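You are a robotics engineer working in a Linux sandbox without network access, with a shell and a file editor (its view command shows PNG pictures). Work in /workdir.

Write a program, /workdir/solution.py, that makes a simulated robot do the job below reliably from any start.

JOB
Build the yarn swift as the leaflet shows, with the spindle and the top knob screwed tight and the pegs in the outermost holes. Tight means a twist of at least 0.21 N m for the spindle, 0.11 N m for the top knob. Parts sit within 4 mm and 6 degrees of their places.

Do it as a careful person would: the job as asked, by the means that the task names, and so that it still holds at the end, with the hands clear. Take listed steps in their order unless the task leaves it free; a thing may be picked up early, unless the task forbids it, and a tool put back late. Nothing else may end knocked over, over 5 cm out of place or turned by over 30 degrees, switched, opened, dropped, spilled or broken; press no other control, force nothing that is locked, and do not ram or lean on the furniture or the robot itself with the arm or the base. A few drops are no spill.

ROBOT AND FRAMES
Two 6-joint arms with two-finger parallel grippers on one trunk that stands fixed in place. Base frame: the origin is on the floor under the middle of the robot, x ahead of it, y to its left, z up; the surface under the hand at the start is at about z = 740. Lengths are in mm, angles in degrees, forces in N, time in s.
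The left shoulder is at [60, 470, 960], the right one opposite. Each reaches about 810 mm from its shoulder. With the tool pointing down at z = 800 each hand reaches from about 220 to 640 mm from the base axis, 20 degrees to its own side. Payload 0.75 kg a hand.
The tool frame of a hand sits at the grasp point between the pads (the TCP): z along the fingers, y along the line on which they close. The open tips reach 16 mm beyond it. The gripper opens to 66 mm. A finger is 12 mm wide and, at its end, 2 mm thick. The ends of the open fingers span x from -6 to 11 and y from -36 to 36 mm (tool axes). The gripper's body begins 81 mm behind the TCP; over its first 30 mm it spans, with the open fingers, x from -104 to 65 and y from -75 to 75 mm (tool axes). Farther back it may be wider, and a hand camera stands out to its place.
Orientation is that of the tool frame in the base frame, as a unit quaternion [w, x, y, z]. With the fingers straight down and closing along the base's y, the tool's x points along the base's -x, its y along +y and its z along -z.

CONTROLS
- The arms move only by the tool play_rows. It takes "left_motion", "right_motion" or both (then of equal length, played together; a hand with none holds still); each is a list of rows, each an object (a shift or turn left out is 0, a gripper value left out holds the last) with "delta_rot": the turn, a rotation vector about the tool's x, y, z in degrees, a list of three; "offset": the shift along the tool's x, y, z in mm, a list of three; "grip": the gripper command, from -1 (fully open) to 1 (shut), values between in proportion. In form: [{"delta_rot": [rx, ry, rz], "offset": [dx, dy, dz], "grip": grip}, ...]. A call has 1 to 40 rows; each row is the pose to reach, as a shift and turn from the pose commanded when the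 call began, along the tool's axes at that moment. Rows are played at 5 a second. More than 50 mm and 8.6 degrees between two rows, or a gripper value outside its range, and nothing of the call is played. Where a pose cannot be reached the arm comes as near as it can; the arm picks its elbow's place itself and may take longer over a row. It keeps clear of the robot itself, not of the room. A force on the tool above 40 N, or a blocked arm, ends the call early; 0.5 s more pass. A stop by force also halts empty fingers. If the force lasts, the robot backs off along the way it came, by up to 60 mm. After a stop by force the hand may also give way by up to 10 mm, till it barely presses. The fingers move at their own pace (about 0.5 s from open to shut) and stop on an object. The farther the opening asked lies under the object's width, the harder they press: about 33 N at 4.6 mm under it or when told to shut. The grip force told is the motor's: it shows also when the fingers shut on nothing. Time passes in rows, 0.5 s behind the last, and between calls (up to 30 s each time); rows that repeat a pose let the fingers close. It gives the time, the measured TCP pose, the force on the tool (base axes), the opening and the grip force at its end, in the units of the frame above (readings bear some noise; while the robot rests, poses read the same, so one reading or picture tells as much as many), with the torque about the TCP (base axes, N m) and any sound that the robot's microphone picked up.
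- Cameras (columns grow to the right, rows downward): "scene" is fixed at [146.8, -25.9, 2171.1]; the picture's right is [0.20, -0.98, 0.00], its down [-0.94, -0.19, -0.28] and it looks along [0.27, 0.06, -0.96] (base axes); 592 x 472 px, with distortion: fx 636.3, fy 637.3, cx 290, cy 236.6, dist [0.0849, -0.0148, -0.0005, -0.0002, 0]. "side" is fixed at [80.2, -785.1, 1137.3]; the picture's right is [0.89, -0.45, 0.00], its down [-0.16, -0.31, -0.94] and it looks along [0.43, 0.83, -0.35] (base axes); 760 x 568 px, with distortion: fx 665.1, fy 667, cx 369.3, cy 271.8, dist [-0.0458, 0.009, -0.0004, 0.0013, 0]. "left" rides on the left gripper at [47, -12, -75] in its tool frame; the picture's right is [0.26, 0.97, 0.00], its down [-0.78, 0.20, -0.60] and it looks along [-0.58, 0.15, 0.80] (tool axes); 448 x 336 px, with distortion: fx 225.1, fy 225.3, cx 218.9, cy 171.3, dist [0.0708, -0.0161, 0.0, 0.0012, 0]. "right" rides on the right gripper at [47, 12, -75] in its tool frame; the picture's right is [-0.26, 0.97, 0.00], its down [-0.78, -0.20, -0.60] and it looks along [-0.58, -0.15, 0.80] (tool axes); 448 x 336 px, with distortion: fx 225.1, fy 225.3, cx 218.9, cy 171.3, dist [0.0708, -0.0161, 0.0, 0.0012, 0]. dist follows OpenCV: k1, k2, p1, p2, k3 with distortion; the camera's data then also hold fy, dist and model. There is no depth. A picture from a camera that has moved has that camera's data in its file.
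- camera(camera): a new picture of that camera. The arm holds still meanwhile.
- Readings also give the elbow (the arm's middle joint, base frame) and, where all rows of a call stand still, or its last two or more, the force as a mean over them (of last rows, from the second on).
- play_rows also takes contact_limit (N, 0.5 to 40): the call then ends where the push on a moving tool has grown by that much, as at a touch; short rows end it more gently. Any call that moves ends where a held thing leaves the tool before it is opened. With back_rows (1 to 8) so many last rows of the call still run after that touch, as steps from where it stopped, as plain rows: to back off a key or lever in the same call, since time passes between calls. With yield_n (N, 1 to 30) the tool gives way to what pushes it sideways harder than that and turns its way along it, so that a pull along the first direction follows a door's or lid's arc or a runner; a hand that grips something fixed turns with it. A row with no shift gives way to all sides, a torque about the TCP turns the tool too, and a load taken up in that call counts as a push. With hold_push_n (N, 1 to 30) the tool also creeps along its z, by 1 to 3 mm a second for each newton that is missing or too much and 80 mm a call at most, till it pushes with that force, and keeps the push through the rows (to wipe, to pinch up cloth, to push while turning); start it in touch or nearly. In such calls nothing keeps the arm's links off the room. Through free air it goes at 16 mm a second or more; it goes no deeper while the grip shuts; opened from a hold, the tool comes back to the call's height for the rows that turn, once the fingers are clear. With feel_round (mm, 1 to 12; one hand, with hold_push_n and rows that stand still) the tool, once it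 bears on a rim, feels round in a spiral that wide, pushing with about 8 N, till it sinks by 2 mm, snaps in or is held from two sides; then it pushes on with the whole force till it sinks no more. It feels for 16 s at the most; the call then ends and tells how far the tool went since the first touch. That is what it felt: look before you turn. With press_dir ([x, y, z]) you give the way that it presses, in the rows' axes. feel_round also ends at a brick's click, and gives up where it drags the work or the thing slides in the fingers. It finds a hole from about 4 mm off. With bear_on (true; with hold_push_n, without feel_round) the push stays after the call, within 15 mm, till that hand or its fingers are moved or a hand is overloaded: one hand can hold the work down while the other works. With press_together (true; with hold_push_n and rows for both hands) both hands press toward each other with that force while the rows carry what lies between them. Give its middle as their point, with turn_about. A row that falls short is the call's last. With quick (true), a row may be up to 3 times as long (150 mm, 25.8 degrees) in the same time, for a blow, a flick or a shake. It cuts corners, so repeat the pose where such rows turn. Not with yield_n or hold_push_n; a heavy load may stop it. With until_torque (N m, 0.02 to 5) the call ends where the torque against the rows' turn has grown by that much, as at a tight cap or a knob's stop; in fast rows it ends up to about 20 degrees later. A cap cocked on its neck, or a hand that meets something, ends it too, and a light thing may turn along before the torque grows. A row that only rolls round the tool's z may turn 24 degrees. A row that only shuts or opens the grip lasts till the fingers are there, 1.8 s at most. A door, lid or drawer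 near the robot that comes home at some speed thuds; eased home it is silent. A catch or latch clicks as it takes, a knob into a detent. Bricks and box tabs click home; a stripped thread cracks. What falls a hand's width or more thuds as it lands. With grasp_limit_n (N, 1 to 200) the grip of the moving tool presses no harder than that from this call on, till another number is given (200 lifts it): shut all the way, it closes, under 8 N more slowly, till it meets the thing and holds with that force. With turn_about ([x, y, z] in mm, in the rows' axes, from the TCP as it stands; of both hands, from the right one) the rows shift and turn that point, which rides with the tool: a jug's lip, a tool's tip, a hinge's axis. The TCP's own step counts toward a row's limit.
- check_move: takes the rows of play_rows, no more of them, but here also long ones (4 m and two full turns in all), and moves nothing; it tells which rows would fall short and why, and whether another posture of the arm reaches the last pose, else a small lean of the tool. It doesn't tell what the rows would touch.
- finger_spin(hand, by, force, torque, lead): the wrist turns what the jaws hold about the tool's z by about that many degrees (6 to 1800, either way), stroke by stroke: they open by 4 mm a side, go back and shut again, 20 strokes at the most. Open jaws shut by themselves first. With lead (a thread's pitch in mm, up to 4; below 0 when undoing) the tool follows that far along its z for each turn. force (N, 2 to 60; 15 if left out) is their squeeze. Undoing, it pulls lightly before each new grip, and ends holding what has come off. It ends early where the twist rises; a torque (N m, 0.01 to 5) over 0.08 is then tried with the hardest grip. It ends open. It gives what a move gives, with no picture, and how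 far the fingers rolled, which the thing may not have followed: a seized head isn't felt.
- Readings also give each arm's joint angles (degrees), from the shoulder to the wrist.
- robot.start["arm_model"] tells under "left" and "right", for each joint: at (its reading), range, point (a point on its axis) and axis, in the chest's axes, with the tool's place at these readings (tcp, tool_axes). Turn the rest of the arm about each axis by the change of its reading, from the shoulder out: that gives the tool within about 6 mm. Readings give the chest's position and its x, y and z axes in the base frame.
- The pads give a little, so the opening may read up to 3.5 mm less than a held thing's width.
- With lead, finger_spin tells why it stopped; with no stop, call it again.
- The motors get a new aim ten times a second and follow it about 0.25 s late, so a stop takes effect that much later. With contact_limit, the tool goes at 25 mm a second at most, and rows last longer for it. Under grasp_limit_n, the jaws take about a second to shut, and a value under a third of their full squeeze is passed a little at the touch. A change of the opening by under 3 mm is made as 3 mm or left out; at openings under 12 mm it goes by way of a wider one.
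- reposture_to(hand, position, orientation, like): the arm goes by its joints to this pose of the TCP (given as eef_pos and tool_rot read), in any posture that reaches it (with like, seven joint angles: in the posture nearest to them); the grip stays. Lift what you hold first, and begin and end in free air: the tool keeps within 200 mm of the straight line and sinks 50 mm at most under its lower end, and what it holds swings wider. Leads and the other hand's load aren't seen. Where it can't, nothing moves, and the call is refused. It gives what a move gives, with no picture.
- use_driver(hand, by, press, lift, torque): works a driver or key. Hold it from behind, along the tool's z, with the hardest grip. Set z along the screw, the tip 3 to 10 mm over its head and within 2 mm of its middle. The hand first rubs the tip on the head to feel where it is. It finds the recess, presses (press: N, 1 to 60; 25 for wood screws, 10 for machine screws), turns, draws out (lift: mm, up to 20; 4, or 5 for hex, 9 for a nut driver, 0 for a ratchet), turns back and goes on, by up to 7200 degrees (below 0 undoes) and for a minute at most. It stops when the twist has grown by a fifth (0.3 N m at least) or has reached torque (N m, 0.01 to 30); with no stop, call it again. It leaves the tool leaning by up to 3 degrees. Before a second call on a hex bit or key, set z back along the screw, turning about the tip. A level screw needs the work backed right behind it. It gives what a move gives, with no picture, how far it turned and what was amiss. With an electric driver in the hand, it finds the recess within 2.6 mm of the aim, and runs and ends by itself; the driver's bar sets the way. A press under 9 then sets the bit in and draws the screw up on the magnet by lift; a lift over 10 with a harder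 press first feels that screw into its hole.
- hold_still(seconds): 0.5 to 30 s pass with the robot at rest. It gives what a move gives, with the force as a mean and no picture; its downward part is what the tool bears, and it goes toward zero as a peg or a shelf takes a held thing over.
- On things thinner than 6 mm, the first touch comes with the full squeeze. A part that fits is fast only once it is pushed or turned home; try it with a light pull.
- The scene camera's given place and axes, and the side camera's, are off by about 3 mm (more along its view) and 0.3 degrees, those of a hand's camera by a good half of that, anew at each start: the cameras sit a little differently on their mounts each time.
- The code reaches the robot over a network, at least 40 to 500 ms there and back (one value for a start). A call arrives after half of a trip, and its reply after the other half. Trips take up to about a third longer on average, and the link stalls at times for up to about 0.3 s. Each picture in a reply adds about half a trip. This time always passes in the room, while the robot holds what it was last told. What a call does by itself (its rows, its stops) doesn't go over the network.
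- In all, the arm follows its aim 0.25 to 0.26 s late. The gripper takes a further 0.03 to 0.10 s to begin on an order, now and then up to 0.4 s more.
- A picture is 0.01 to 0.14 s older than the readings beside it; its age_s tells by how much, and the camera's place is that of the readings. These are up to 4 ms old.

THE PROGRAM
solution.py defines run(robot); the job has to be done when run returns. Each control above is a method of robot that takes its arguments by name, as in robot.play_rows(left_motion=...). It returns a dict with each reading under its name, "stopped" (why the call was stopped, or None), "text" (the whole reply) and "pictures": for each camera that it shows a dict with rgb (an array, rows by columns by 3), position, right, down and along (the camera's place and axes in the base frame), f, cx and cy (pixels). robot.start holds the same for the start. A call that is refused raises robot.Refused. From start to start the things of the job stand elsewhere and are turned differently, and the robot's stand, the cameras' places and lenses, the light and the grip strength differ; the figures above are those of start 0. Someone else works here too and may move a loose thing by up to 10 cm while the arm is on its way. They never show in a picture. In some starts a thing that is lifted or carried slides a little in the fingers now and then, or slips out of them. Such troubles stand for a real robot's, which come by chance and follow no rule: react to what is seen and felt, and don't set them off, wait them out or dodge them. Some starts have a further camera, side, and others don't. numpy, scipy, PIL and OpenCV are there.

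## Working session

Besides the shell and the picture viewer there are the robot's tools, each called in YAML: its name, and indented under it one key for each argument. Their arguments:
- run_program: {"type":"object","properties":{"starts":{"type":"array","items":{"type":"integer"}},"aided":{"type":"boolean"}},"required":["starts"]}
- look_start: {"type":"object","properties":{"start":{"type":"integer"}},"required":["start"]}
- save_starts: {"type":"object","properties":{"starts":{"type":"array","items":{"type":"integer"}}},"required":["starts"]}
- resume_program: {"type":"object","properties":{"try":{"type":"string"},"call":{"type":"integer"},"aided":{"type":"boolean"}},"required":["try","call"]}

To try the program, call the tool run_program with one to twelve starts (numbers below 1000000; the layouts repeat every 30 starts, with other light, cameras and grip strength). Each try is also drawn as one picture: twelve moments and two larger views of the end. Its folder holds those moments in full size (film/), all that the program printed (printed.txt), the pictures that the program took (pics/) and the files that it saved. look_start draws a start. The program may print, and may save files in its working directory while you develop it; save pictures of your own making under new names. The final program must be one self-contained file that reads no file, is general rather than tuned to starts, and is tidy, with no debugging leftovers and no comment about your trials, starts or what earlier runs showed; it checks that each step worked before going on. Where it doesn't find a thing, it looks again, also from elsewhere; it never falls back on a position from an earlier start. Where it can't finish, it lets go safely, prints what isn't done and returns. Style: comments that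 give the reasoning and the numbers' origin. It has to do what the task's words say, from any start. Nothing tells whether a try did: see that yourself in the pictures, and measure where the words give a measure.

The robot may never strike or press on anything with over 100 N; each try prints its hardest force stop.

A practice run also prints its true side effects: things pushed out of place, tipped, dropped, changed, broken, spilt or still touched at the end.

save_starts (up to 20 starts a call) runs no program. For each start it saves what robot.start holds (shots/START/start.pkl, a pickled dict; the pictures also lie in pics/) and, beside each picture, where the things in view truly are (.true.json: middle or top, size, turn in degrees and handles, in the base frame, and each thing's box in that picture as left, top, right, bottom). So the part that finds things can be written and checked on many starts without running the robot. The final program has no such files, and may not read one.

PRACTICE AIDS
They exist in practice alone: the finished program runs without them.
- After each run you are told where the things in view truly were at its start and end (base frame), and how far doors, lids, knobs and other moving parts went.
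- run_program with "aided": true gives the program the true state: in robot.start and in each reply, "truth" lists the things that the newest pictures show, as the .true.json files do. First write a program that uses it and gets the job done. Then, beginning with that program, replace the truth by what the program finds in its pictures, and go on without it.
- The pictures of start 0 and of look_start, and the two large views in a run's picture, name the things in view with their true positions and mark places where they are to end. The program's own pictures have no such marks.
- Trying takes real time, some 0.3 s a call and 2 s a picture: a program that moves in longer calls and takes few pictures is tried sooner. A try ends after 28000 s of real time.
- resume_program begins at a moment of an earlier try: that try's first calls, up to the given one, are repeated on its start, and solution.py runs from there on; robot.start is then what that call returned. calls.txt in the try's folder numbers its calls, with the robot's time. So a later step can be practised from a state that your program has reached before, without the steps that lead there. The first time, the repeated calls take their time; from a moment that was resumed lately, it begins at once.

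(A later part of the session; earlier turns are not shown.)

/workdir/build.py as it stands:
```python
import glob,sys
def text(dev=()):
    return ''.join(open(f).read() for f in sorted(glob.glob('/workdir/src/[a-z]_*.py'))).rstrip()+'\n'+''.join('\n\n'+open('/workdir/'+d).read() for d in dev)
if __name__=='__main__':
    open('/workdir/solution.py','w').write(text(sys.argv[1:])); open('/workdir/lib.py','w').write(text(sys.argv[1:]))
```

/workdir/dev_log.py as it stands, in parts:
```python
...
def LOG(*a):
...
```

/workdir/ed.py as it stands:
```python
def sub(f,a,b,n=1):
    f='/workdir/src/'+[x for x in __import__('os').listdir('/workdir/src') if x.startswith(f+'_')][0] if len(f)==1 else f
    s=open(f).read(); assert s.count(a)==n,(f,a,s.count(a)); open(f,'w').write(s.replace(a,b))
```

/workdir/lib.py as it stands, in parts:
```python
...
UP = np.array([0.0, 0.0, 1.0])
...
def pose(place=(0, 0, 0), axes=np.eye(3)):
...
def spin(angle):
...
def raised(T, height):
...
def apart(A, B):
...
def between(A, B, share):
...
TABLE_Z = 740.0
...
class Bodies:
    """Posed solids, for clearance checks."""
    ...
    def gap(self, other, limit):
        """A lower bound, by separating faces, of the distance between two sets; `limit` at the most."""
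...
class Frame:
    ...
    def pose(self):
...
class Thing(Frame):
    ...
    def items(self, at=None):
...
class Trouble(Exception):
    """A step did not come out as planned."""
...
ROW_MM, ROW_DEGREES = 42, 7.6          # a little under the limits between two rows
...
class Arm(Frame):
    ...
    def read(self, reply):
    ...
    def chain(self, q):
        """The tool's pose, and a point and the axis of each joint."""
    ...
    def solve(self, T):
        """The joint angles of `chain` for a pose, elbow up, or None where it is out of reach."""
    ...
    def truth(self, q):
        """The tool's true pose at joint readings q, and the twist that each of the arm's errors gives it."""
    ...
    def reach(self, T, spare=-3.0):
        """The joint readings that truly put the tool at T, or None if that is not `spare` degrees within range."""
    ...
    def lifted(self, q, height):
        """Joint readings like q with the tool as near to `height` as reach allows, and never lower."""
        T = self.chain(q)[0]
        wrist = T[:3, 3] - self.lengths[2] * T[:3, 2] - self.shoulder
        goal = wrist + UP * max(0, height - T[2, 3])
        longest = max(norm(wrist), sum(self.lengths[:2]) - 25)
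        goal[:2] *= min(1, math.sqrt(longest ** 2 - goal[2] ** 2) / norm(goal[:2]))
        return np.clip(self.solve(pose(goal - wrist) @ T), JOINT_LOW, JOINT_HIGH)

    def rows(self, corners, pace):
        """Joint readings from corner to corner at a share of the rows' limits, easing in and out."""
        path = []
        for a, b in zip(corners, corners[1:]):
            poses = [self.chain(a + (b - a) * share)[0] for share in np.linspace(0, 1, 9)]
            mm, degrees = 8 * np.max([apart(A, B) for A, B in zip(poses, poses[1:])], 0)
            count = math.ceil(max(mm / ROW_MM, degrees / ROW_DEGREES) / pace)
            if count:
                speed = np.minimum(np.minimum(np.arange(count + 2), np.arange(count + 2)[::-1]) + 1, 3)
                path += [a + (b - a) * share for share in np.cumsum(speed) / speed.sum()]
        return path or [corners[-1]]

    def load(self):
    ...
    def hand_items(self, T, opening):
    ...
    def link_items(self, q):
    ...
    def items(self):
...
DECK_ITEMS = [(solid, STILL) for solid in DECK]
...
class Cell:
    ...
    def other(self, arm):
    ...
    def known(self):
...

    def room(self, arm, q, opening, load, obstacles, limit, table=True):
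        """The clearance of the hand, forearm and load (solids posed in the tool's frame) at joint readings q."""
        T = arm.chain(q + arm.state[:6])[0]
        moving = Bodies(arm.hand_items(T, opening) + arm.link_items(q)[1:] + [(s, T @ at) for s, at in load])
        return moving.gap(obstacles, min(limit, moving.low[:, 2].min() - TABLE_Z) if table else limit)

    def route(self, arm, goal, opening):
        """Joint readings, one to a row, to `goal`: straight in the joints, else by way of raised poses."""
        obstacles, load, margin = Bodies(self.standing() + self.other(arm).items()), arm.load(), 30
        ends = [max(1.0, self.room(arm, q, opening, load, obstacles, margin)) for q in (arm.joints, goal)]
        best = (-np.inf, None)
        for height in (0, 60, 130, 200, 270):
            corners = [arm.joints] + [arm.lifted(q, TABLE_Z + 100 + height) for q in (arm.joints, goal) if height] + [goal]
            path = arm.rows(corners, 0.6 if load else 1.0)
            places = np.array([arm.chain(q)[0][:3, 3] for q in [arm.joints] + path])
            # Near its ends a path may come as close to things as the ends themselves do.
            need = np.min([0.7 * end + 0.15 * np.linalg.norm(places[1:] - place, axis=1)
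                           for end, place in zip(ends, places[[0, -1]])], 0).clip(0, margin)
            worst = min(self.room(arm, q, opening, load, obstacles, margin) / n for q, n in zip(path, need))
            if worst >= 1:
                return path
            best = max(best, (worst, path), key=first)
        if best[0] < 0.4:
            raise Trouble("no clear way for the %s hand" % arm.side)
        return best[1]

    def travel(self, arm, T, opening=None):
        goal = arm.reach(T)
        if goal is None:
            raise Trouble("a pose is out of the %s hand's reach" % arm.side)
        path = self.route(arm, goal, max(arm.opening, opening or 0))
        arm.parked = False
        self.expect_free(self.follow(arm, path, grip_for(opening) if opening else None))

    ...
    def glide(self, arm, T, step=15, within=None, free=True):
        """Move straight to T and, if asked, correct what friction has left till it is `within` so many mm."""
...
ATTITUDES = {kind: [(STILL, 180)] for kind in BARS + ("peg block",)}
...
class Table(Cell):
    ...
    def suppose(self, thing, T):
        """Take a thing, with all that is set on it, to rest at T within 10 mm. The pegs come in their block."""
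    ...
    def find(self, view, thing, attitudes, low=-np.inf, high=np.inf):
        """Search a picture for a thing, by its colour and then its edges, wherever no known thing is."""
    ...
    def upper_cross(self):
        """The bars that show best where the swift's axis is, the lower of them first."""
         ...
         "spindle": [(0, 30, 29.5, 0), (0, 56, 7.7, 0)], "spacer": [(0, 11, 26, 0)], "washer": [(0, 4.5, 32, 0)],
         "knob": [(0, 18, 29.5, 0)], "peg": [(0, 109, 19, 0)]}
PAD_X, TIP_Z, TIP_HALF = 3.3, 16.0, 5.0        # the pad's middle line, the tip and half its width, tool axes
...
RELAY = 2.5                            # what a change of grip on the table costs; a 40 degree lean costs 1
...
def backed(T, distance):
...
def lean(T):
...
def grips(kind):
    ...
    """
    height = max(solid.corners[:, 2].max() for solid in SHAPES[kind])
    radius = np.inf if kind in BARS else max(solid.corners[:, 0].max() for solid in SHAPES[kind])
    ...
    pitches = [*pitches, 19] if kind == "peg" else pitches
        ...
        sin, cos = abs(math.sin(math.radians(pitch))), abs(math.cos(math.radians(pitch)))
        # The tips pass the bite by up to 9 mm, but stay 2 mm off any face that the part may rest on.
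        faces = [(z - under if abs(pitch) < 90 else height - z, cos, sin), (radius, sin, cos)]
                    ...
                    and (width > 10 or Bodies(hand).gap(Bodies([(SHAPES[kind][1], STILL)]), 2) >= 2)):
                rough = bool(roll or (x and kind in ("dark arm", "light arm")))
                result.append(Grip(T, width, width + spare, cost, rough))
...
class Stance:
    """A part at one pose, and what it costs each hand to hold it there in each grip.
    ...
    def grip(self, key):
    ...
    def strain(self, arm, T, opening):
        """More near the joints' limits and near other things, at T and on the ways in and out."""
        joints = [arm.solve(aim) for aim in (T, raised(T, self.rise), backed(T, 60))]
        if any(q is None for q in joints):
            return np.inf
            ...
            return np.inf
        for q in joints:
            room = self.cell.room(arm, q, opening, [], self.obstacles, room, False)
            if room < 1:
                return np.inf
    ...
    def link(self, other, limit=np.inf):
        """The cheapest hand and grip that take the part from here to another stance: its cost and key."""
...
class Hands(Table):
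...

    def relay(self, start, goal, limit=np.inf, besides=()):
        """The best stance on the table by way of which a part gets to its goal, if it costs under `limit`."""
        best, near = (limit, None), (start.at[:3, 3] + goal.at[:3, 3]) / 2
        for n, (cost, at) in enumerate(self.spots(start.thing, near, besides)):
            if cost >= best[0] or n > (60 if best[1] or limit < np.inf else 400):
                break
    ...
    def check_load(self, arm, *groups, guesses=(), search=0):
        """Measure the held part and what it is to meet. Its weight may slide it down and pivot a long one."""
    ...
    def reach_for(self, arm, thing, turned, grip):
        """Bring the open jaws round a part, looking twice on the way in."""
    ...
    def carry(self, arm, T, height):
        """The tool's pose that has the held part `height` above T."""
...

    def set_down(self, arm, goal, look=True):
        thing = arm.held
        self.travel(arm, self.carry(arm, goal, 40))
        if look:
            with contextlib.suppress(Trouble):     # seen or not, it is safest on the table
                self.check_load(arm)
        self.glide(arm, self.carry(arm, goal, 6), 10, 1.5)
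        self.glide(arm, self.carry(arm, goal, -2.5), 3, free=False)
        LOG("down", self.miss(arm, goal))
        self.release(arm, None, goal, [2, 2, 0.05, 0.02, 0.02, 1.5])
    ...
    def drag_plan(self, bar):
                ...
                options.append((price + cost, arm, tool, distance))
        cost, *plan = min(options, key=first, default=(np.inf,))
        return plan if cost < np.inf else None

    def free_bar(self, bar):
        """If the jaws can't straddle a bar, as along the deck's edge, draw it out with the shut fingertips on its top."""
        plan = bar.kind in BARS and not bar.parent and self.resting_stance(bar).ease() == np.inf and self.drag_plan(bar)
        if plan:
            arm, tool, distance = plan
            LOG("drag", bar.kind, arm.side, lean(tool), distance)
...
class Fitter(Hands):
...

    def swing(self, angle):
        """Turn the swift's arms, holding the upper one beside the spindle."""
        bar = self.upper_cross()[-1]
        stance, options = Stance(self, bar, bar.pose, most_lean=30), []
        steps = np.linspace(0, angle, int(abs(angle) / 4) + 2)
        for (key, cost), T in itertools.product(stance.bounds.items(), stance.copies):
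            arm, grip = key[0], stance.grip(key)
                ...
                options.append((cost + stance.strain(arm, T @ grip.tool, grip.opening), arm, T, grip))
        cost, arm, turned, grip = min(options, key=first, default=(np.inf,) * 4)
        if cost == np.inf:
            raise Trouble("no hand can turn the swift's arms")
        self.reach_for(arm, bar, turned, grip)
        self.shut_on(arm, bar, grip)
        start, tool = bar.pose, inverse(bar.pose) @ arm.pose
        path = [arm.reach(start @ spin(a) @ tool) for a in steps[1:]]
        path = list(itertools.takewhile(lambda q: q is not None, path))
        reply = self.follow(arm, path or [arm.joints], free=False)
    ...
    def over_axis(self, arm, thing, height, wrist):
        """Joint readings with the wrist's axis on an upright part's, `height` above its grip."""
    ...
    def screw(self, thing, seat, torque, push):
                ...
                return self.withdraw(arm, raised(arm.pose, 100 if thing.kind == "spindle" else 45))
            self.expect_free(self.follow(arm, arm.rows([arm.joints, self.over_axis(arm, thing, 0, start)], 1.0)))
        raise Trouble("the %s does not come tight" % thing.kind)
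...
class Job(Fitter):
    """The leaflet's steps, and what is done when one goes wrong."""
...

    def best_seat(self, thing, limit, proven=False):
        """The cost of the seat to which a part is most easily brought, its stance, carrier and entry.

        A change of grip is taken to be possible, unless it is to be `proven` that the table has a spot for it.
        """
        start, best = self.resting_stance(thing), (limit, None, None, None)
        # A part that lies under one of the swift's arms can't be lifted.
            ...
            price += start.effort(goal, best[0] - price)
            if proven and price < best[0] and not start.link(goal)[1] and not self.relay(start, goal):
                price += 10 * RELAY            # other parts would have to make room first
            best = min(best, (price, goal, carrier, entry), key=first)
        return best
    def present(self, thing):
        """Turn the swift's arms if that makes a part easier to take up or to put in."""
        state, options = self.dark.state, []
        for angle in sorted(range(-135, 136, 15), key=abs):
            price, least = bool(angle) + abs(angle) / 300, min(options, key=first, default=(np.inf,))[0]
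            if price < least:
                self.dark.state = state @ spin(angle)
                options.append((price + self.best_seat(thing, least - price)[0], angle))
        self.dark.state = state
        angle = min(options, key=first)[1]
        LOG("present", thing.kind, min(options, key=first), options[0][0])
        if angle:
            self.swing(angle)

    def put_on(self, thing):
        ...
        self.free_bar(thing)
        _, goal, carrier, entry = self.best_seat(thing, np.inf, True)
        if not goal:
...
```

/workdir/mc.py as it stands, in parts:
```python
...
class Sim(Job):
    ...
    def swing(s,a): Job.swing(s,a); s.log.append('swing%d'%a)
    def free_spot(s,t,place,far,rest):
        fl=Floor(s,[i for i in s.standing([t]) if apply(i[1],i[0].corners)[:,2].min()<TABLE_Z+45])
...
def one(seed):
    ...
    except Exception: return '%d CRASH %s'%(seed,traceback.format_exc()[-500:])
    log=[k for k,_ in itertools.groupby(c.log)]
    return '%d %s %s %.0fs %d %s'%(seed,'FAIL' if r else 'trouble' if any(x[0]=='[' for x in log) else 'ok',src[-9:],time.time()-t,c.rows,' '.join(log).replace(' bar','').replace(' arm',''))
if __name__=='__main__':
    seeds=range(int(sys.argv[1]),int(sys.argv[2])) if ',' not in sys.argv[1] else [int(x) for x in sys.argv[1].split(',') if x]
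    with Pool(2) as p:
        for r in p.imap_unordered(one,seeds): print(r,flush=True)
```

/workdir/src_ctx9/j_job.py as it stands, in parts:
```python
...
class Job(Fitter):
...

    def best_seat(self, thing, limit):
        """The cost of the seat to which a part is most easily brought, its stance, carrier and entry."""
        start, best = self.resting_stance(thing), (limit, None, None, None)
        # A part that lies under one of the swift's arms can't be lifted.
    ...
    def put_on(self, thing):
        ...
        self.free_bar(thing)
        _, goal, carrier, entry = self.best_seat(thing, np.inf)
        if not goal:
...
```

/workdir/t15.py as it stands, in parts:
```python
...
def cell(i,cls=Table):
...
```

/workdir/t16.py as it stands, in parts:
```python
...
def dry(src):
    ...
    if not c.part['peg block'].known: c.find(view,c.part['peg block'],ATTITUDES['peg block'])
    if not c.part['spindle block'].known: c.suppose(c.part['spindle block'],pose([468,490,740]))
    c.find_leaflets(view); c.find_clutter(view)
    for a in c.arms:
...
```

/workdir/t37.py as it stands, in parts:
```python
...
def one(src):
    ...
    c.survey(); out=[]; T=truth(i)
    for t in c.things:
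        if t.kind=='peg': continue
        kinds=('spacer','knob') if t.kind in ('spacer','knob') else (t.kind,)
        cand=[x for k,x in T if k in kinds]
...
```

```bash
cd /workdir && cat > mcsum.py <<'E'
import sys,re,collections
L=[l.rstrip() for l in open(sys.argv[1]) if re.match(r'\d+ (ok|FAIL|trouble|CRASH)',l)]
print(collections.Counter(l.split()[1] for l in L))
for l in sorted(L,key=lambda l:(l.split()[1],int(l.split()[0])%30)):
    w=l.split()
    if w[1]=='CRASH': print(w[0],'CRASH',end='; ')
    elif w[1]!='ok' and (w[1]=='FAIL' or len(sys.argv)>2):
        t=collections.Counter(re.sub(r' (can take|to its place)|the |hand ','',x).strip() for x in re.findall(r'\[(.*?)\]',l))
        print(w[0],'L%d'%(int(w[0])%30),w[1],w[2][-3:],re.findall(r'(?:MOVED|DROPPED)\S* ?\S*\)',l),'; '.join('%s x%d'%x for x in t.items())[:170])
E
python3 mcsum.py mc/a.txt all
```

```text
Counter({'ok': 170, 'trouble': 21, 'FAIL': 15, 'CRASH': 4})
172 CRASH; 232 CRASH; 58 CRASH; 178 CRASH; 62 L2 FAIL t32 [] light no can take light x1
67 L7 FAIL rt7 ['MOVED washer(515,224)'] knob no clear way for left x2
103 L13 FAIL t13 ['MOVED dark(244,-259)'] dark no clear way for right x10
135 L15 FAIL t75 [] base no clear way for left x7; base a pose is out of right hand's reach x1; foot no clear way for left x10
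50 L20 FAIL 110 [] spacer no can take spacer x1
80 L20 FAIL 110 [] spacer no can take spacer x1
52 L22 FAIL 112 [] spindle no can take spindle x1
82 L22 FAIL 112 [] spindle no can take spindle x1
112 L22 FAIL t52 [] spindle no can take spindle x1
142 L22 FAIL t52 ['MOVED washer(641,-115)'] spindle no can take spindle x1
202 L22 FAIL t52 ['MOVED spacer(601,270)'] spindle no can take spindle x2
55 L25 FAIL 115 [] washer no can take washer x10
115 L25 FAIL 115 [] washer no can take washer x10
205 L25 FAIL 115 [] washer no can take washer x10
148 L28 FAIL 118 [] base no clear way for left x2; foot no clear way for left x1; knob no can take knob x1
61 L1 trouble t61 ['MOVED knob(626,69)'] knob no can take knob x1
151 L1 trouble t61 ['MOVED knob(679,98)'] knob no can take knob x1
92 L2 trouble t32 ['MOVED dark(279,-305)'] light a pose is out of left hand's reach x1
122 L2 trouble t62 ['MOVED washer(311,67)'] light no can take light x1
152 L2 trouble t62 [] light no clear way for left x2
65 L5 trouble rt5 [] light no clear way for left x4
125 L5 trouble rt5 ['MOVED washer(567,201)'] light no clear way for left x1
215 L5 trouble 125 ['MOVED knob(664,444)'] washer no can take washer x1
100 L10 trouble 130 [] dark no clear way for right x1
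194 L14 trouble t14 [] knob no clear way for left x1
45 L15 trouble t75 [] base no clear way for left x2; base a pose is out of right hand's reach x2; base a line leaves right hand's reach x1
105 L15 trouble t75 [] base a line leaves right hand's reach x1
225 L15 trouble t75 [] base a line leaves right hand's reach x1
107 L17 trouble t77 ['MOVED washer(318,-129)'] dark a line leaves left hand's reach x1
79 L19 trouble t19 ['MOVED knob(591,184)'] base a pose is out of right hand's reach x1
200 L20 trouble 110 [] base no clear way for left x3
175 L25 trouble 115 [] washer no can take washer x2
118 L28 trouble 118 [] base no clear way for left x2; base a pose is out of right hand's reach x1; dark no clear way for left x1
208 L28 trouble 118 [] base a pose is out of right hand's reach x1
238 L28 trouble 118 ['MOVED washer(235,108)'] base a pose is out of right hand's reach x1
59 L29 trouble 119 [] knob no can take knob x1
```

```bash
cd /workdir && export OMP_NUM_THREADS=1 OPENBLAS_NUM_THREADS=1 && cat /tmp/bash_jobs.1000/97bc15178efc/rc; python3 mcsum.py mc/b.txt | cut -c1-150; python3 - <<'E'
s=open('/workdir/t16.py').read()
s=s.replace("""    if not c.part['spindle block'].known: c.suppose(c.part['spindle block'],pose([468,490,740]))
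""","""    for t in c.things:
        if not t.known and not t.parent: c.find(view,t,ATTITUDES[t.kind][:1])
""")
open('/workdir/t16.py','w').write(s)
s=open('/workdir/mc.py').read()
s=s.replace("""    def free_spot(""","""    def route(s,arm,goal,opening):
        try: return Job.route(s,arm,goal,opening)
        except Trouble:
            if 'why' in sys.argv: s.log.append('{'+s.why(arm,goal,opening)+'}')
            raise
    def why(s,arm,goal,opening):
        obs=[('deck',DECK_ITEMS),('leaf',s.leaflets),('clutter',s.clutter),('other',s.other(arm).items())]+[(t.kind,t.items()) for t in s.known() if t is not arm.held]
        obs=[(n,Bodies(i)) for n,i in obs if i]
        def parts(q):
            T=arm.chain(q+arm.state[:6])[0]; out=[]
            for n,items in (('hand',arm.hand_items(T,opening)),('link',arm.link_items(q)[1:]),('load',[(a,T@at) for a,at in arm.load()])):
                if items:
                    B=Bodies(items); out+=[(B.gap(o,40),n,nm) for nm,o in obs]+[(B.low[:,2].min()-TABLE_Z,n,'table')]
            return (*min(out),*T[:3,3],lean(T))
        f='%.0f %s/%s at %.0f,%.0f,%.0f l%.0f'
        path=arm.rows([arm.joints]+[arm.lifted(q,TABLE_Z+300) for q in (arm.joints,goal)]+[goal],.6)
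        return 'from '+f%parts(arm.joints)+'; to '+f%parts(goal)+'; worst '+f%min(map(parts,path))
    def recover(s):
        if 'why' in sys.argv: s.log.append('<'+'>'.join(f.name for f in traceback.extract_tb(sys.exc_info()[2])[2:])+'>')
        Job.recover(s)
    def free_spot(""")
s=s.replace("""    log=[k for k,_ in itertools.groupby(c.log)]
""","""    log=[k for k,_ in itertools.groupby(c.log)]
    if 'why' in sys.argv:
        first=[i for i,x in enumerate(log) if x[0] in '[{']
        if first: log=log[max(0,first[0]-2):first[0]+3]
""")
open('/workdir/mc.py','w').write(s)
E
python3 mc.py 62,67,103,135,50,52,55,148,61,92,122,152,65,215,100,194,45,105,107,79,200,118,208,59,58, 0 why | cut -c1-400
```

```text
Counter({'ok': 30, 'FAIL': 10, 'trouble': 7, 'CRASH': 2})
315 CRASH; 328 CRASH; 301 L1 FAIL t61 ['MOVED knob(559,176)', 'DROPPED(352,-31)'] peg no can take peg x1
331 L1 FAIL t61 ['MOVED knob(597,178)'] knob no can take knob x10
302 L2 FAIL t62 [] light no can take light x1
332 L2 FAIL t32 ['DROPPED(379,-65)'] light a pose is out of left hand's reach x2; light no clear way for left x1; peg no can take peg x1
337 L7 FAIL rt7 ['MOVED light(304,382)', 'DROPPED(387,-48)'] peg no can take peg x1
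344 L14 FAIL t14 ['MOVED knob(583,349)', 'DROPPED(380,-201)'] peg no can take peg x1
346 L16 FAIL t76 ['MOVED knob(598,195)'] knob no can take knob x10
322 L22 FAIL t52 ['MOVED dark(313,-133)'] spindle no can take spindle x1
325 L25 FAIL 115 ['MOVED knob(507,387)'] washer no can take washer x10
327 L27 FAIL t87 ['DROPPED(589,156)'] peg no can take peg x1
67 FAIL 31_start7 50s 1365 light:l0 washer:l0 {from 40 hand/base at 277,641,1078 l1; to 0 hand/leaf at 595,260,828 l1; worst 0 hand/leaf at 595,260,828 l1} [knob no clear way for the left hand ] <put_on>put_in>fetch>pick>pick>reach_for>travel>route>route>
62 FAIL 3_start32 63s 1113 >(320,-115) dark:l23 [light no hand can take the light to its place ] <put_on> [light no hand can take the light to its place ]
135 trouble 4_start75 59s 2308 >(300,-25) washer:l0 {from 40 hand/base at 263,632,1061 l1; to -0 hand/dark at 507,21,809 l33; worst -0 hand/dark at 507,21,809 l33} [knob no clear way for the left hand ] <put_on>put_in>fetch>shift>pick>pick>reach_for>travel>route>route>
103 FAIL 2_start13 84s 1570 >(465,-280) dark:r33 {from 34 hand/peg at 465,-262,800 l34; to -14 load/deck at 268,-633,1071 l0; worst -14 load/deck at 268,-633,1071 l0} [dark no clear way for the right hand ] <put_on>put_in>place>review>park>travel>route>route>
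50 FAIL _start110 26s 457 foot:l0 spindle:l46* [spacer no hand can take the spacer to its place ] <put_on> [spacer no hand can take the spacer to its place ]
52 ok _start112 47s 2283 peg:r12 washer:r24 >(475,-65) peg:r12 base:l19* >(525,140) foot:l0 spindle:l46* spacer:l12 washer:r12 >(445,10) washer:l12 dark:r0 >(310,-125) dark:l24 light:l0 washer:r0 >(325,-5) washer:l12 knob:l0 peg:r12 swing-90 peg:r12 swing-90 peg:r12 swing-75 peg:r19
148 trouble _start118 67s 2476 >(370,30) base:r19* [base a pose is out of the right hand's reach ] <lay_base>fetch>shift>set_down>set_down>travel> >(520,-120)
55 FAIL _start115 108s 1945 light:l0 swing-90 [washer no hand can take the washer to its place ] <put_on> swing-90
61 trouble 4_start61 37s 2046 washer:r24 swing-30 [knob no hand can take the knob to its place ] <put_on> swing-45
92 trouble 3_start32 43s 2666 swing-30 light:l15* [light a pose is out of the left hand's reach ] <put_on>put_in>fetch>shift>set_down>set_down>travel> >(225,186)
122 trouble 4_start62 37s 2697 swing-105 light:l16* [light a pose is out of the left hand's reach ] <put_on>put_in>fetch>shift>set_down>set_down>travel> >(230,215)
152 ok 4_start62 26s 2430 DRAG washer:l0 >(335,20) base:r11 >(410,20) base:l12 >(420,140) spacer:l0 >(530,230) foot:l0 spindle:l45 spacer:l12 washer:l12 dark:r0 >(320,-115) dark:l24 swing-30 light:l15* >(620,275) light:l12 swing-30 washer:l0 knob:r12 >(320,35) knob:l0 peg:r0 swing75 peg:r0 swing90 peg:r0 swing90 peg:r0
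65 trouble 32_start5 25s 2212 dark:l11 light:l0 {from 19 load/dark at 247,396,803 l0; to 17 load/spindle at 458,224,891 l0; worst -7 load/dark at 262,390,836 l0} {from 19 load/dark at 247,396,803 l0; to 40 hand/base at 275,641,1066 l0; worst -7 load/dark at 262,390,836 l0} [light no clear way for the left hand ]
215 trouble _start125 22s 2120 MOVED knob(664,444) swing-90 [washer no hand can take the washer to its place ] <put_on> swing-30
194 ok 2_start14 13s 1929 base:l12 >(420,60) foot:l0 spindle:l33 spacer:l0 washer:r24 dark:r24 light:l0 swing-15 washer:r23 knob:l0 peg:r0 peg:r19 swing-75 peg:r0 swing-90 peg:r0
100 trouble _start130 40s 2080 spacer:l0 washer:l11 {from 40 hand/base at 262,-652,1081 l6; to -10 hand/deck at 232,-199,812 l0; worst -10 hand/deck at 232,-199,812 l0} [dark no clear way for the right hand ] <put_on>put_in>fetch>shift>pick>pick>reach_for>travel>route>route>
45 trouble 4_start75 29s 2313 >(300,-25) washer:l0 {from 40 hand/base at 275,640,1068 l0; to -4 hand/dark at 518,19,804 l33; worst -4 hand/dark at 518,19,804 l33} [knob no clear way for the left hand ] <put_on>put_in>fetch>shift>pick>pick>reach_for>travel>route>route>
105 ok 4_start75 26s 2335 spindle:l0 >(645,368) base:r28* >(465,65) base:l12 >(480,155) foot:l0 spindle:l52 spacer:l0 washer:l34 dark:r0 >(360,-100) dark:l24 light:l0 washer:r0 >(285,-10) washer:l0 knob:r33 >(315,-40) knob:l0 peg:r11 swing-75 peg:r11 swing-90 peg:r11 swing-90 peg:r11
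107 trouble 4_start77 23s 2128 dark:r16* >(390,-70) [dark a line leaves the left hand's reach ] <put_on>put_in>fetch>pick>pick>reach_for>glide>line> dark:l24
200 ok _start110 21s 2213 washer:l0 >(395,230) spacer:l44 >(620,440) knob:l0 >(545,455) base:l24 >(510,175) foot:l0 spindle:l45 spacer:l0 washer:l12 dark:r0 >(305,-25) dark:l0 swing-15 light:l0 washer:r24 >(320,5) washer:l0 knob:l0 peg:l12 peg:r19 swing-60 peg:r19 swing-90 peg:r19
79 trouble 1_start19 26s 2275 base:r19* [base a pose is out of the right hand's reach ] <lay_base>set_down>set_down>travel> >(532,-159)
208 ok _start118 23s 2260 spindle:l0 >(370,337) spacer:l0 >(355,30) base:r19* WORK FREE >(460,-45) base:l11* >(475,185) foot:l11 spindle:l51 spacer:l0 washer:l11 dark:r0 >(340,-15) dark:l0 swing45 light:l0 washer:l12 swing-15 knob:l0 peg:r18 swing-45 peg:r18 swing-90 peg:r18 swing-90 peg:r18
118 trouble _start118 35s 2619 >(430,300) base:r19* [base a pose is out of the right hand's reach ] <lay_base>fetch>shift>set_down>set_down>travel> >(520,-120)
59 trouble _start119 28s 2494 washer:l0 swing-15 [knob no hand can take the knob to its place ] <put_on> swing15
58 trouble _start118 25s 2423 >(430,300) base:r19* [base a pose is out of the right hand's reach ] <lay_base>fetch>shift>set_down>set_down>travel> >(520,-105)cat: /tmp/bash_jobs.1000/97bc15178efc/rc: No such file or directory
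```

```bash
cd /workdir && export OMP_NUM_THREADS=1 OPENBLAS_NUM_THREADS=1 && python3 - <<'E'
from ed import sub
# E: present
sub('j', '''        state, options = self.dark.state, []
        for angle in sorted(range(-135, 136, 15), key=abs):
            price, least = bool(angle) + abs(angle) / 300, min(options, key=first, default=(np.inf,))[0]
            if price < least:
                self.dark.state = state @ spin(angle)
                options.append((price + self.best_seat(thing, least - price)[0], angle))
        self.dark.state = state
        angle = min(options, key=first)[1]
        LOG("present", thing.kind, min(options, key=first), options[0][0])
        if angle:
            self.swing(angle)
''', '''        state, least, best = self.dark.state, np.inf, 0
        for angle in sorted(range(-135, 136, 15), key=abs):
            price = bool(angle) + abs(angle) / 300
            if price < least:
                self.dark.state = state @ spin(angle)
                cost, goal, _, _ = self.best_seat(thing, least - price)
                self.dark.state = state
                if goal and (not angle or self.swing_plan(angle)):
                    least, best = price + cost, angle
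        LOG("present", thing.kind, least, best)
        if best:
            self.swing(best)
''')
sub('j', '''    def best_seat(self, thing, limit, proven=False):
        """The cost of the seat to which a part is most easily brought, its stance, carrier and entry.

        A change of grip is taken to be possible, unless it is to be `proven` that the table has a spot for it.
        """
''', '''    def best_seat(self, thing, limit):
        """The cost of the seat to which a part is most easily brought, its stance, carrier and entry."""
''')
sub('j', '''            if proven and price < best[0] and not start.link(goal)[1] and not self.relay(start, goal):
                price += 10 * RELAY            # other parts would have to make room first
''', '''            if price < best[0] and not start.link(goal)[1] and not self.relay(start, goal, enough=np.inf):
                price += 4 * RELAY             # there is no spot for the change of grip till others make room
''')
sub('j', '''self.best_seat(thing, np.inf, True)''', '''self.best_seat(thing, np.inf)''')
sub('h', '''    def relay(self, start, goal, limit=np.inf, besides=()):
        """The best stance on the table by way of which a part gets to its goal, if it costs under `limit`."""
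''', '''    def relay(self, start, goal, limit=np.inf, besides=(), enough=0):
        """The best stance on the table, or a good `enough` one, by way of which a part gets to its goal under `limit`."""
''')
sub('h', '''            if cost >= best[0] or n > (60''', '''            if cost >= best[0] or (best[1] and best[0] < enough) or n > (60''')
sub('i', '''    def swing(self, angle):
        """Turn the swift's arms, holding the upper one beside the spindle."""
        bar = self.upper_cross()[-1]
        stance, options = Stance(self, bar, bar.pose, most_lean=30), []
        steps = np.linspace(0, angle, int(abs(angle) / 4) + 2)
''', '''    def swing_plan(self, angle):
        """The best way to turn the swift's arms, if there is one: the hand, the upper arm as it is gripped, the grip."""
        bar = self.upper_cross()[-1]
        stance, options = Stance(self, bar, bar.pose, most_lean=30), []
''')
sub('i', '''        cost, arm, turned, grip = min(options, key=first, default=(np.inf,) * 4)
        if cost == np.inf:
            raise Trouble("no hand can turn the swift's arms")
        self.reach_for(arm, bar, turned, grip)
''', '''        cost, *plan = min(options, key=first, default=(np.inf,))
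        return plan if cost < np.inf else None

    def swing(self, angle):
        """Turn the swift's arms, holding the upper one beside the spindle."""
        bar, (arm, turned, grip) = self.upper_cross()[-1], self.swing_plan(angle)
        self.reach_for(arm, bar, turned, grip)
''')
sub('i', '''        path = [arm.reach(start @ spin(a) @ tool) for a in steps[1:]]
''', '''        path = [arm.reach(start @ spin(a) @ tool) for a in np.linspace(0, angle, int(abs(angle) / 4) + 2)[1:]]
''')
# A, D: route
sub('e', '''    def room(self, arm, q, opening, load, obstacles, limit, table=True):
        """The clearance of the hand, forearm and load (solids posed in the tool's frame) at joint readings q."""
        T = arm.chain(q + arm.state[:6])[0]
''', '''    def room(self, arm, q, opening, load, obstacles, limit, table=True, T=None):
        """The clearance of the hand, forearm and load (solids posed in the tool's frame) at joint readings q."""
        T = arm.truth(q)[0] if T is None else T
''')
sub('g', '''        joints = [arm.solve(aim) for aim in (T, raised(T, self.rise), backed(T, 60))]
''', '''        aims = T, raised(T, self.rise), backed(T, 60)
        joints = [arm.solve(aim) for aim in aims]
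''')
sub('g', '''        for q in joints:
            room = self.cell.room(arm, q, opening, [], self.obstacles, room, False)
''', '''        for q, aim in zip(joints, aims):
            room = self.cell.room(arm, q, opening, [], self.obstacles, room, False, aim)
''')
sub('e', '''        for height in (0, 60, 130, 200, 270):
            corners = [arm.joints] + [arm.lifted(q, TABLE_Z + 100 + height) for q in (arm.joints, goal) if height] + [goal]
            path = arm.rows(corners, 0.6 if load else 1.0)
''', '''        for height in (0, 160, 230, 300, 370):
            path = arm.arch(goal, TABLE_Z + height, 0.6 if load else 1.0)
''')
sub('e', '''self.route(arm, goal, max(arm.opening, opening or 0))''', '''self.route(arm, goal, opening or arm.opening)''')
sub('d', '''        T = self.chain(q)[0]
        wrist = T[:3, 3] - self.lengths[2] * T[:3, 2] - self.shoulder
        goal = wrist + UP * max(0, height - T[2, 3])
''', '''        T = self.chain(q)[0]
        if height < T[2, 3] + 0.5:
            return q
        wrist = T[:3, 3] - self.lengths[2] * T[:3, 2] - self.shoulder
        goal = wrist + UP * (height - T[2, 3])
''')
sub('d', '''    def rows(self, corners, pace):
        """Joint readings from corner to corner at a share of the rows' limits, easing in and out."""
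        path = []
        for a, b in zip(corners, corners[1:]):
            poses = [self.chain(a + (b - a) * share)[0] for share in np.linspace(0, 1, 9)]
            mm, degrees = 8 * np.max([apart(A, B) for A, B in zip(poses, poses[1:])], 0)
            count = math.ceil(max(mm / ROW_MM, degrees / ROW_DEGREES) / pace)
            if count:
                speed = np.minimum(np.minimum(np.arange(count + 2), np.arange(count + 2)[::-1]) + 1, 3)
                path += [a + (b - a) * share for share in np.cumsum(speed) / speed.sum()]
        return path or [corners[-1]]
''', '''    def rows(self, a, b, pace):
        """Joint readings from a to b at a share of the rows' limits, easing in and out."""
        poses = [self.chain(a + (b - a) * share)[0] for share in np.linspace(0, 1, 9)]
        mm, degrees = 8 * np.max([apart(A, B) for A, B in zip(poses, poses[1:])], 0)
        count = math.ceil(max(mm / ROW_MM, degrees / ROW_DEGREES) / pace)
        speed = np.minimum(np.minimum(np.arange(count + 2), np.arange(count + 2)[::-1]) + 1, 3)
        return [a + (b - a) * share for share in np.cumsum(speed) / speed.sum()]

    def arch(self, goal, height, pace):
        """Joint readings straight up to a height, across and straight down to a goal."""
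        def plumb(q, a, b):
            return [] if a is b else [self.lifted(q, self.chain(row)[0][2, 3]) for row in self.rows(a, b, pace)]

        start, end = self.lifted(self.joints, height), self.lifted(goal, height)
        return plumb(self.joints, self.joints, start) + self.rows(start, end, pace) + plumb(goal, end, goal)
''')
sub('i', '''arm.rows([arm.joints, self.over_axis(arm, thing, 0, start)], 1.0)''', '''arm.rows(arm.joints, self.over_axis(arm, thing, 0, start), 1.0)''')
# C: set_down
sub('h', '''    def set_down(self, arm, goal, look=True):
        thing = arm.held
        self.travel(arm, self.carry(arm, goal, 40))
        if look:
            with contextlib.suppress(Trouble):     # seen or not, it is safest on the table
                self.check_load(arm)
        self.glide(arm, self.carry(arm, goal, 6), 10, 1.5)
        self.glide(arm, self.carry(arm, goal, -2.5), 3, free=False)
''', '''    def landing(self, arm, goal):
        """The tool's pose that has the held part at rest on the table.

        If the part has pivoted too far for the arm to make up for, the table is left to pivot it back.
        """
        tools = [between(self.carry(arm, goal, 0), goal @ arm.grip.tool, share) for share in (0, 0.5, 1)]
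        return next((T for T in tools if all(arm.reach(raised(T, z), -2) is not None for z in (-3, 40))), tools[0])

    def set_down(self, arm, goal, look=True):
        thing = arm.held
        self.travel(arm, raised(self.landing(arm, goal), 40))
        if look:
            with contextlib.suppress(Trouble):     # seen or not, it is safest on the table
                self.check_load(arm)
        tool = self.landing(arm, goal)
        self.glide(arm, raised(tool, 6), 10, 1.5)
        self.glide(arm, raised(tool, -2.5), 3, free=False)
''')
# H: shank bite
sub('g', '''"peg": [(0, 109, 19, 0)]}''', '''"peg": [(0, 109, 19, 0), (0, 60, 12, 0)]}''')
sub('g', '''        # The tips pass the bite by up to 9 mm''', '''        by_shank = kind == "peg" and width < 19
        if by_shank and sin < 0.9:             # that is only for a lying peg whose head is hard to get at
            continue
        # The tips pass the bite by up to 9 mm''')
sub('g', '''bool(roll or (x and kind in ("dark arm", "light arm")))''', '''bool(roll or by_shank or (x and kind in ("dark arm", "light arm")))''')
E
grep -n "\.rows(" src/*.py | cut -c1-60; sed -i 's/path=arm.rows(\[arm.joints\]+.*$/path=arm.arch(goal,TABLE_Z+300,.6)/; s/T=arm.chain(q+arm.state\[:6\])\[0\]; out/T=arm.truth(q)[0]; out/' mc.py; python3 build.py dev_log.py; time python3 mc.py 62,67,103,135,50,55,148,61,92,122,65,215,100,45,107,79,118,59,58, 0 why | sed 's/ ok \(.\{20\}\).*/ ok \1/' | cut -c1-330
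```

```text
src/d_arm.py:144:            return [] if a is b else [self.
src/d_arm.py:147:        return plumb(self.joints, self.join
src/i_fits.py:314:            self.expect_free(self.follow(a
62 FAIL 3_start32 24s 1090 >(320,-115) dark:l23 [light no hand can take the light to its place ] <put_on> [light no hand can take the light to its place ]
67 ok 31_start7 26s 2012 w
103 FAIL 2_start13 34s 1535 >(465,-280) dark:r33 {from 32 load/clutter at 466,-269,796 l34; to -12 load/deck at 270,-640,1070 l0; worst -12 load/deck at 270,-640,1070 l0} [dark no clear way for the right hand ] <put_on>put_in>place>review>park>travel>route>route>
135 ok 4_start75 35s 2207 s
50 FAIL _start110 10s 454 foot:l0 spindle:l46* [spacer no hand can take the spacer to its place ] <put_on> [spacer no hand can take the spacer to its place ]
55 ok _start115 29s 1932 s
148 ok _start118 31s 2223 s
61 ok 4_start61 24s 1959 s
92 ok 3_start32 35s 2410 D
122 trouble 4_start62 38s 2542 swing75 light:l16* {from 20 hand/deck at 231,216,803 l16; to 20 load/dark at 588,170,803 l8; worst 7 load/dark at 584,173,850 l8} [light no clear way for the left hand ] <put_on>put_in>fetch>shift>set_down>set_down>travel>route>route>
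65 ok 32_start5 24s 1909 w
215 ok _start125 22s 1953 w
100 ok _start130 26s 2047 k
107 trouble 4_start77 20s 2089 dark:r16* >(390,-70) [dark a line leaves the left hand's reach ] <put_on>put_in>fetch>pick>pick>reach_for>glide>line> dark:l24
45 ok 4_start75 35s 2185 s
79 ok 1_start19 29s 2230 b
118 ok _start118 28s 2191 s
59 ok _start119 30s 2296 w
58 ok _start118 29s 2308 s
real	4m27.547s
user	8m43.335s
sys	0m0.498s
```

```bash
cd /workdir; ls; wc -l src/*.py; ls runs | tail -20; cat mcsum.py | head -40
```

```text
ba.pkl
ba.py
build.py
dev_log.py
dev_resume.py
devtools.py
dry.sh
e1.py
e2.py
e3.py
e4.py
e5.py
e6.py
e7.py
ed.py
final.py
final_v1.py
fingfit.py
fitter.py
geo.py
hybrid.sh
kfit.py
kin.py
lib.py
lib0.py
mc
mc.py
mcsum.py
mont.py
off
off_a.txt
off_b.txt
old_g_hands.py
pics
pnp.py
pnp0.pkl
replay.py
resume.sh
runs
seg.sh
shapes.py
shots
snap.py
snaps
solution.py
src
src_ctx3
src_ctx5
src_ctx6
src_ctx7
src_ctx8
src_ctx9
start0
sumlog.sh
t1.py
t10.py
t11.py
t12.py
t13.py
t14.py
t15.py
t16.py
t17.py
t18.py
t19.py
t2.py
t20.py
t21.py
t22.py
t23.py
t24.py
t25.py
t26.py
t27.py
t28.py
t29.py
t3.py
t30.py
t31.py
t32.py
t33.py
t34.py
t35.py
t36.py
t37.py
t38.py
t39.py
t4.py
t40.py
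t41.py
t42.py
t43.py
t44.py
t45.py
t46.py
t47.py
t5.py
t6.py
t7.py
t8.py
t9.py
tr.py
tw.py
v
x1.py
x10.py
x2.py
x3.py
x4.py
x5.py
x6.py
x7.py
x8.py
x9.py
xlib.py
   216 src/a_geometry.py
   310 src/b_vision.py
   160 src/c_world.py
   192 src/d_arm.py
   167 src/e_cell.py
   320 src/f_survey.py
   198 src/g_grips.py
   351 src/h_hands.py
   317 src/i_fits.py
   292 src/j_job.py
  2523 total
036_start113
036_start114
036_start115
036_start118
036_start119
037_start115
038_start120
038_start121
038_start122
038_start123
038_start124
038_start125
038_start126
038_start127
038_start128
038_start129
038_start130
038_start131
039_start125
039_start130
import sys,re,collections
L=[l.rstrip() for l in open(sys.argv[1]) if re.match(r'\d+ (ok|FAIL|trouble|CRASH)',l)]
print(collections.Counter(l.split()[1] for l in L))
for l in sorted(L,key=lambda l:(l.split()[1],int(l.split()[0])%30)):
    w=l.split()
    if w[1]=='CRASH': print(w[0],'CRASH',end='; ')
    elif w[1]!='ok' and (w[1]=='FAIL' or len(sys.argv)>2):
        t=collections.Counter(re.sub(r' (can take|to its place)|the |hand ','',x).strip() for x in re.findall(r'\[(.*?)\]',l))
        print(w[0],'L%d'%(int(w[0])%30),w[1],w[2][-3:],re.findall(r'(?:MOVED|DROPPED)\S* ?\S*\)',l),'; '.join('%s x%d'%x for x in t.items())[:170])
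```

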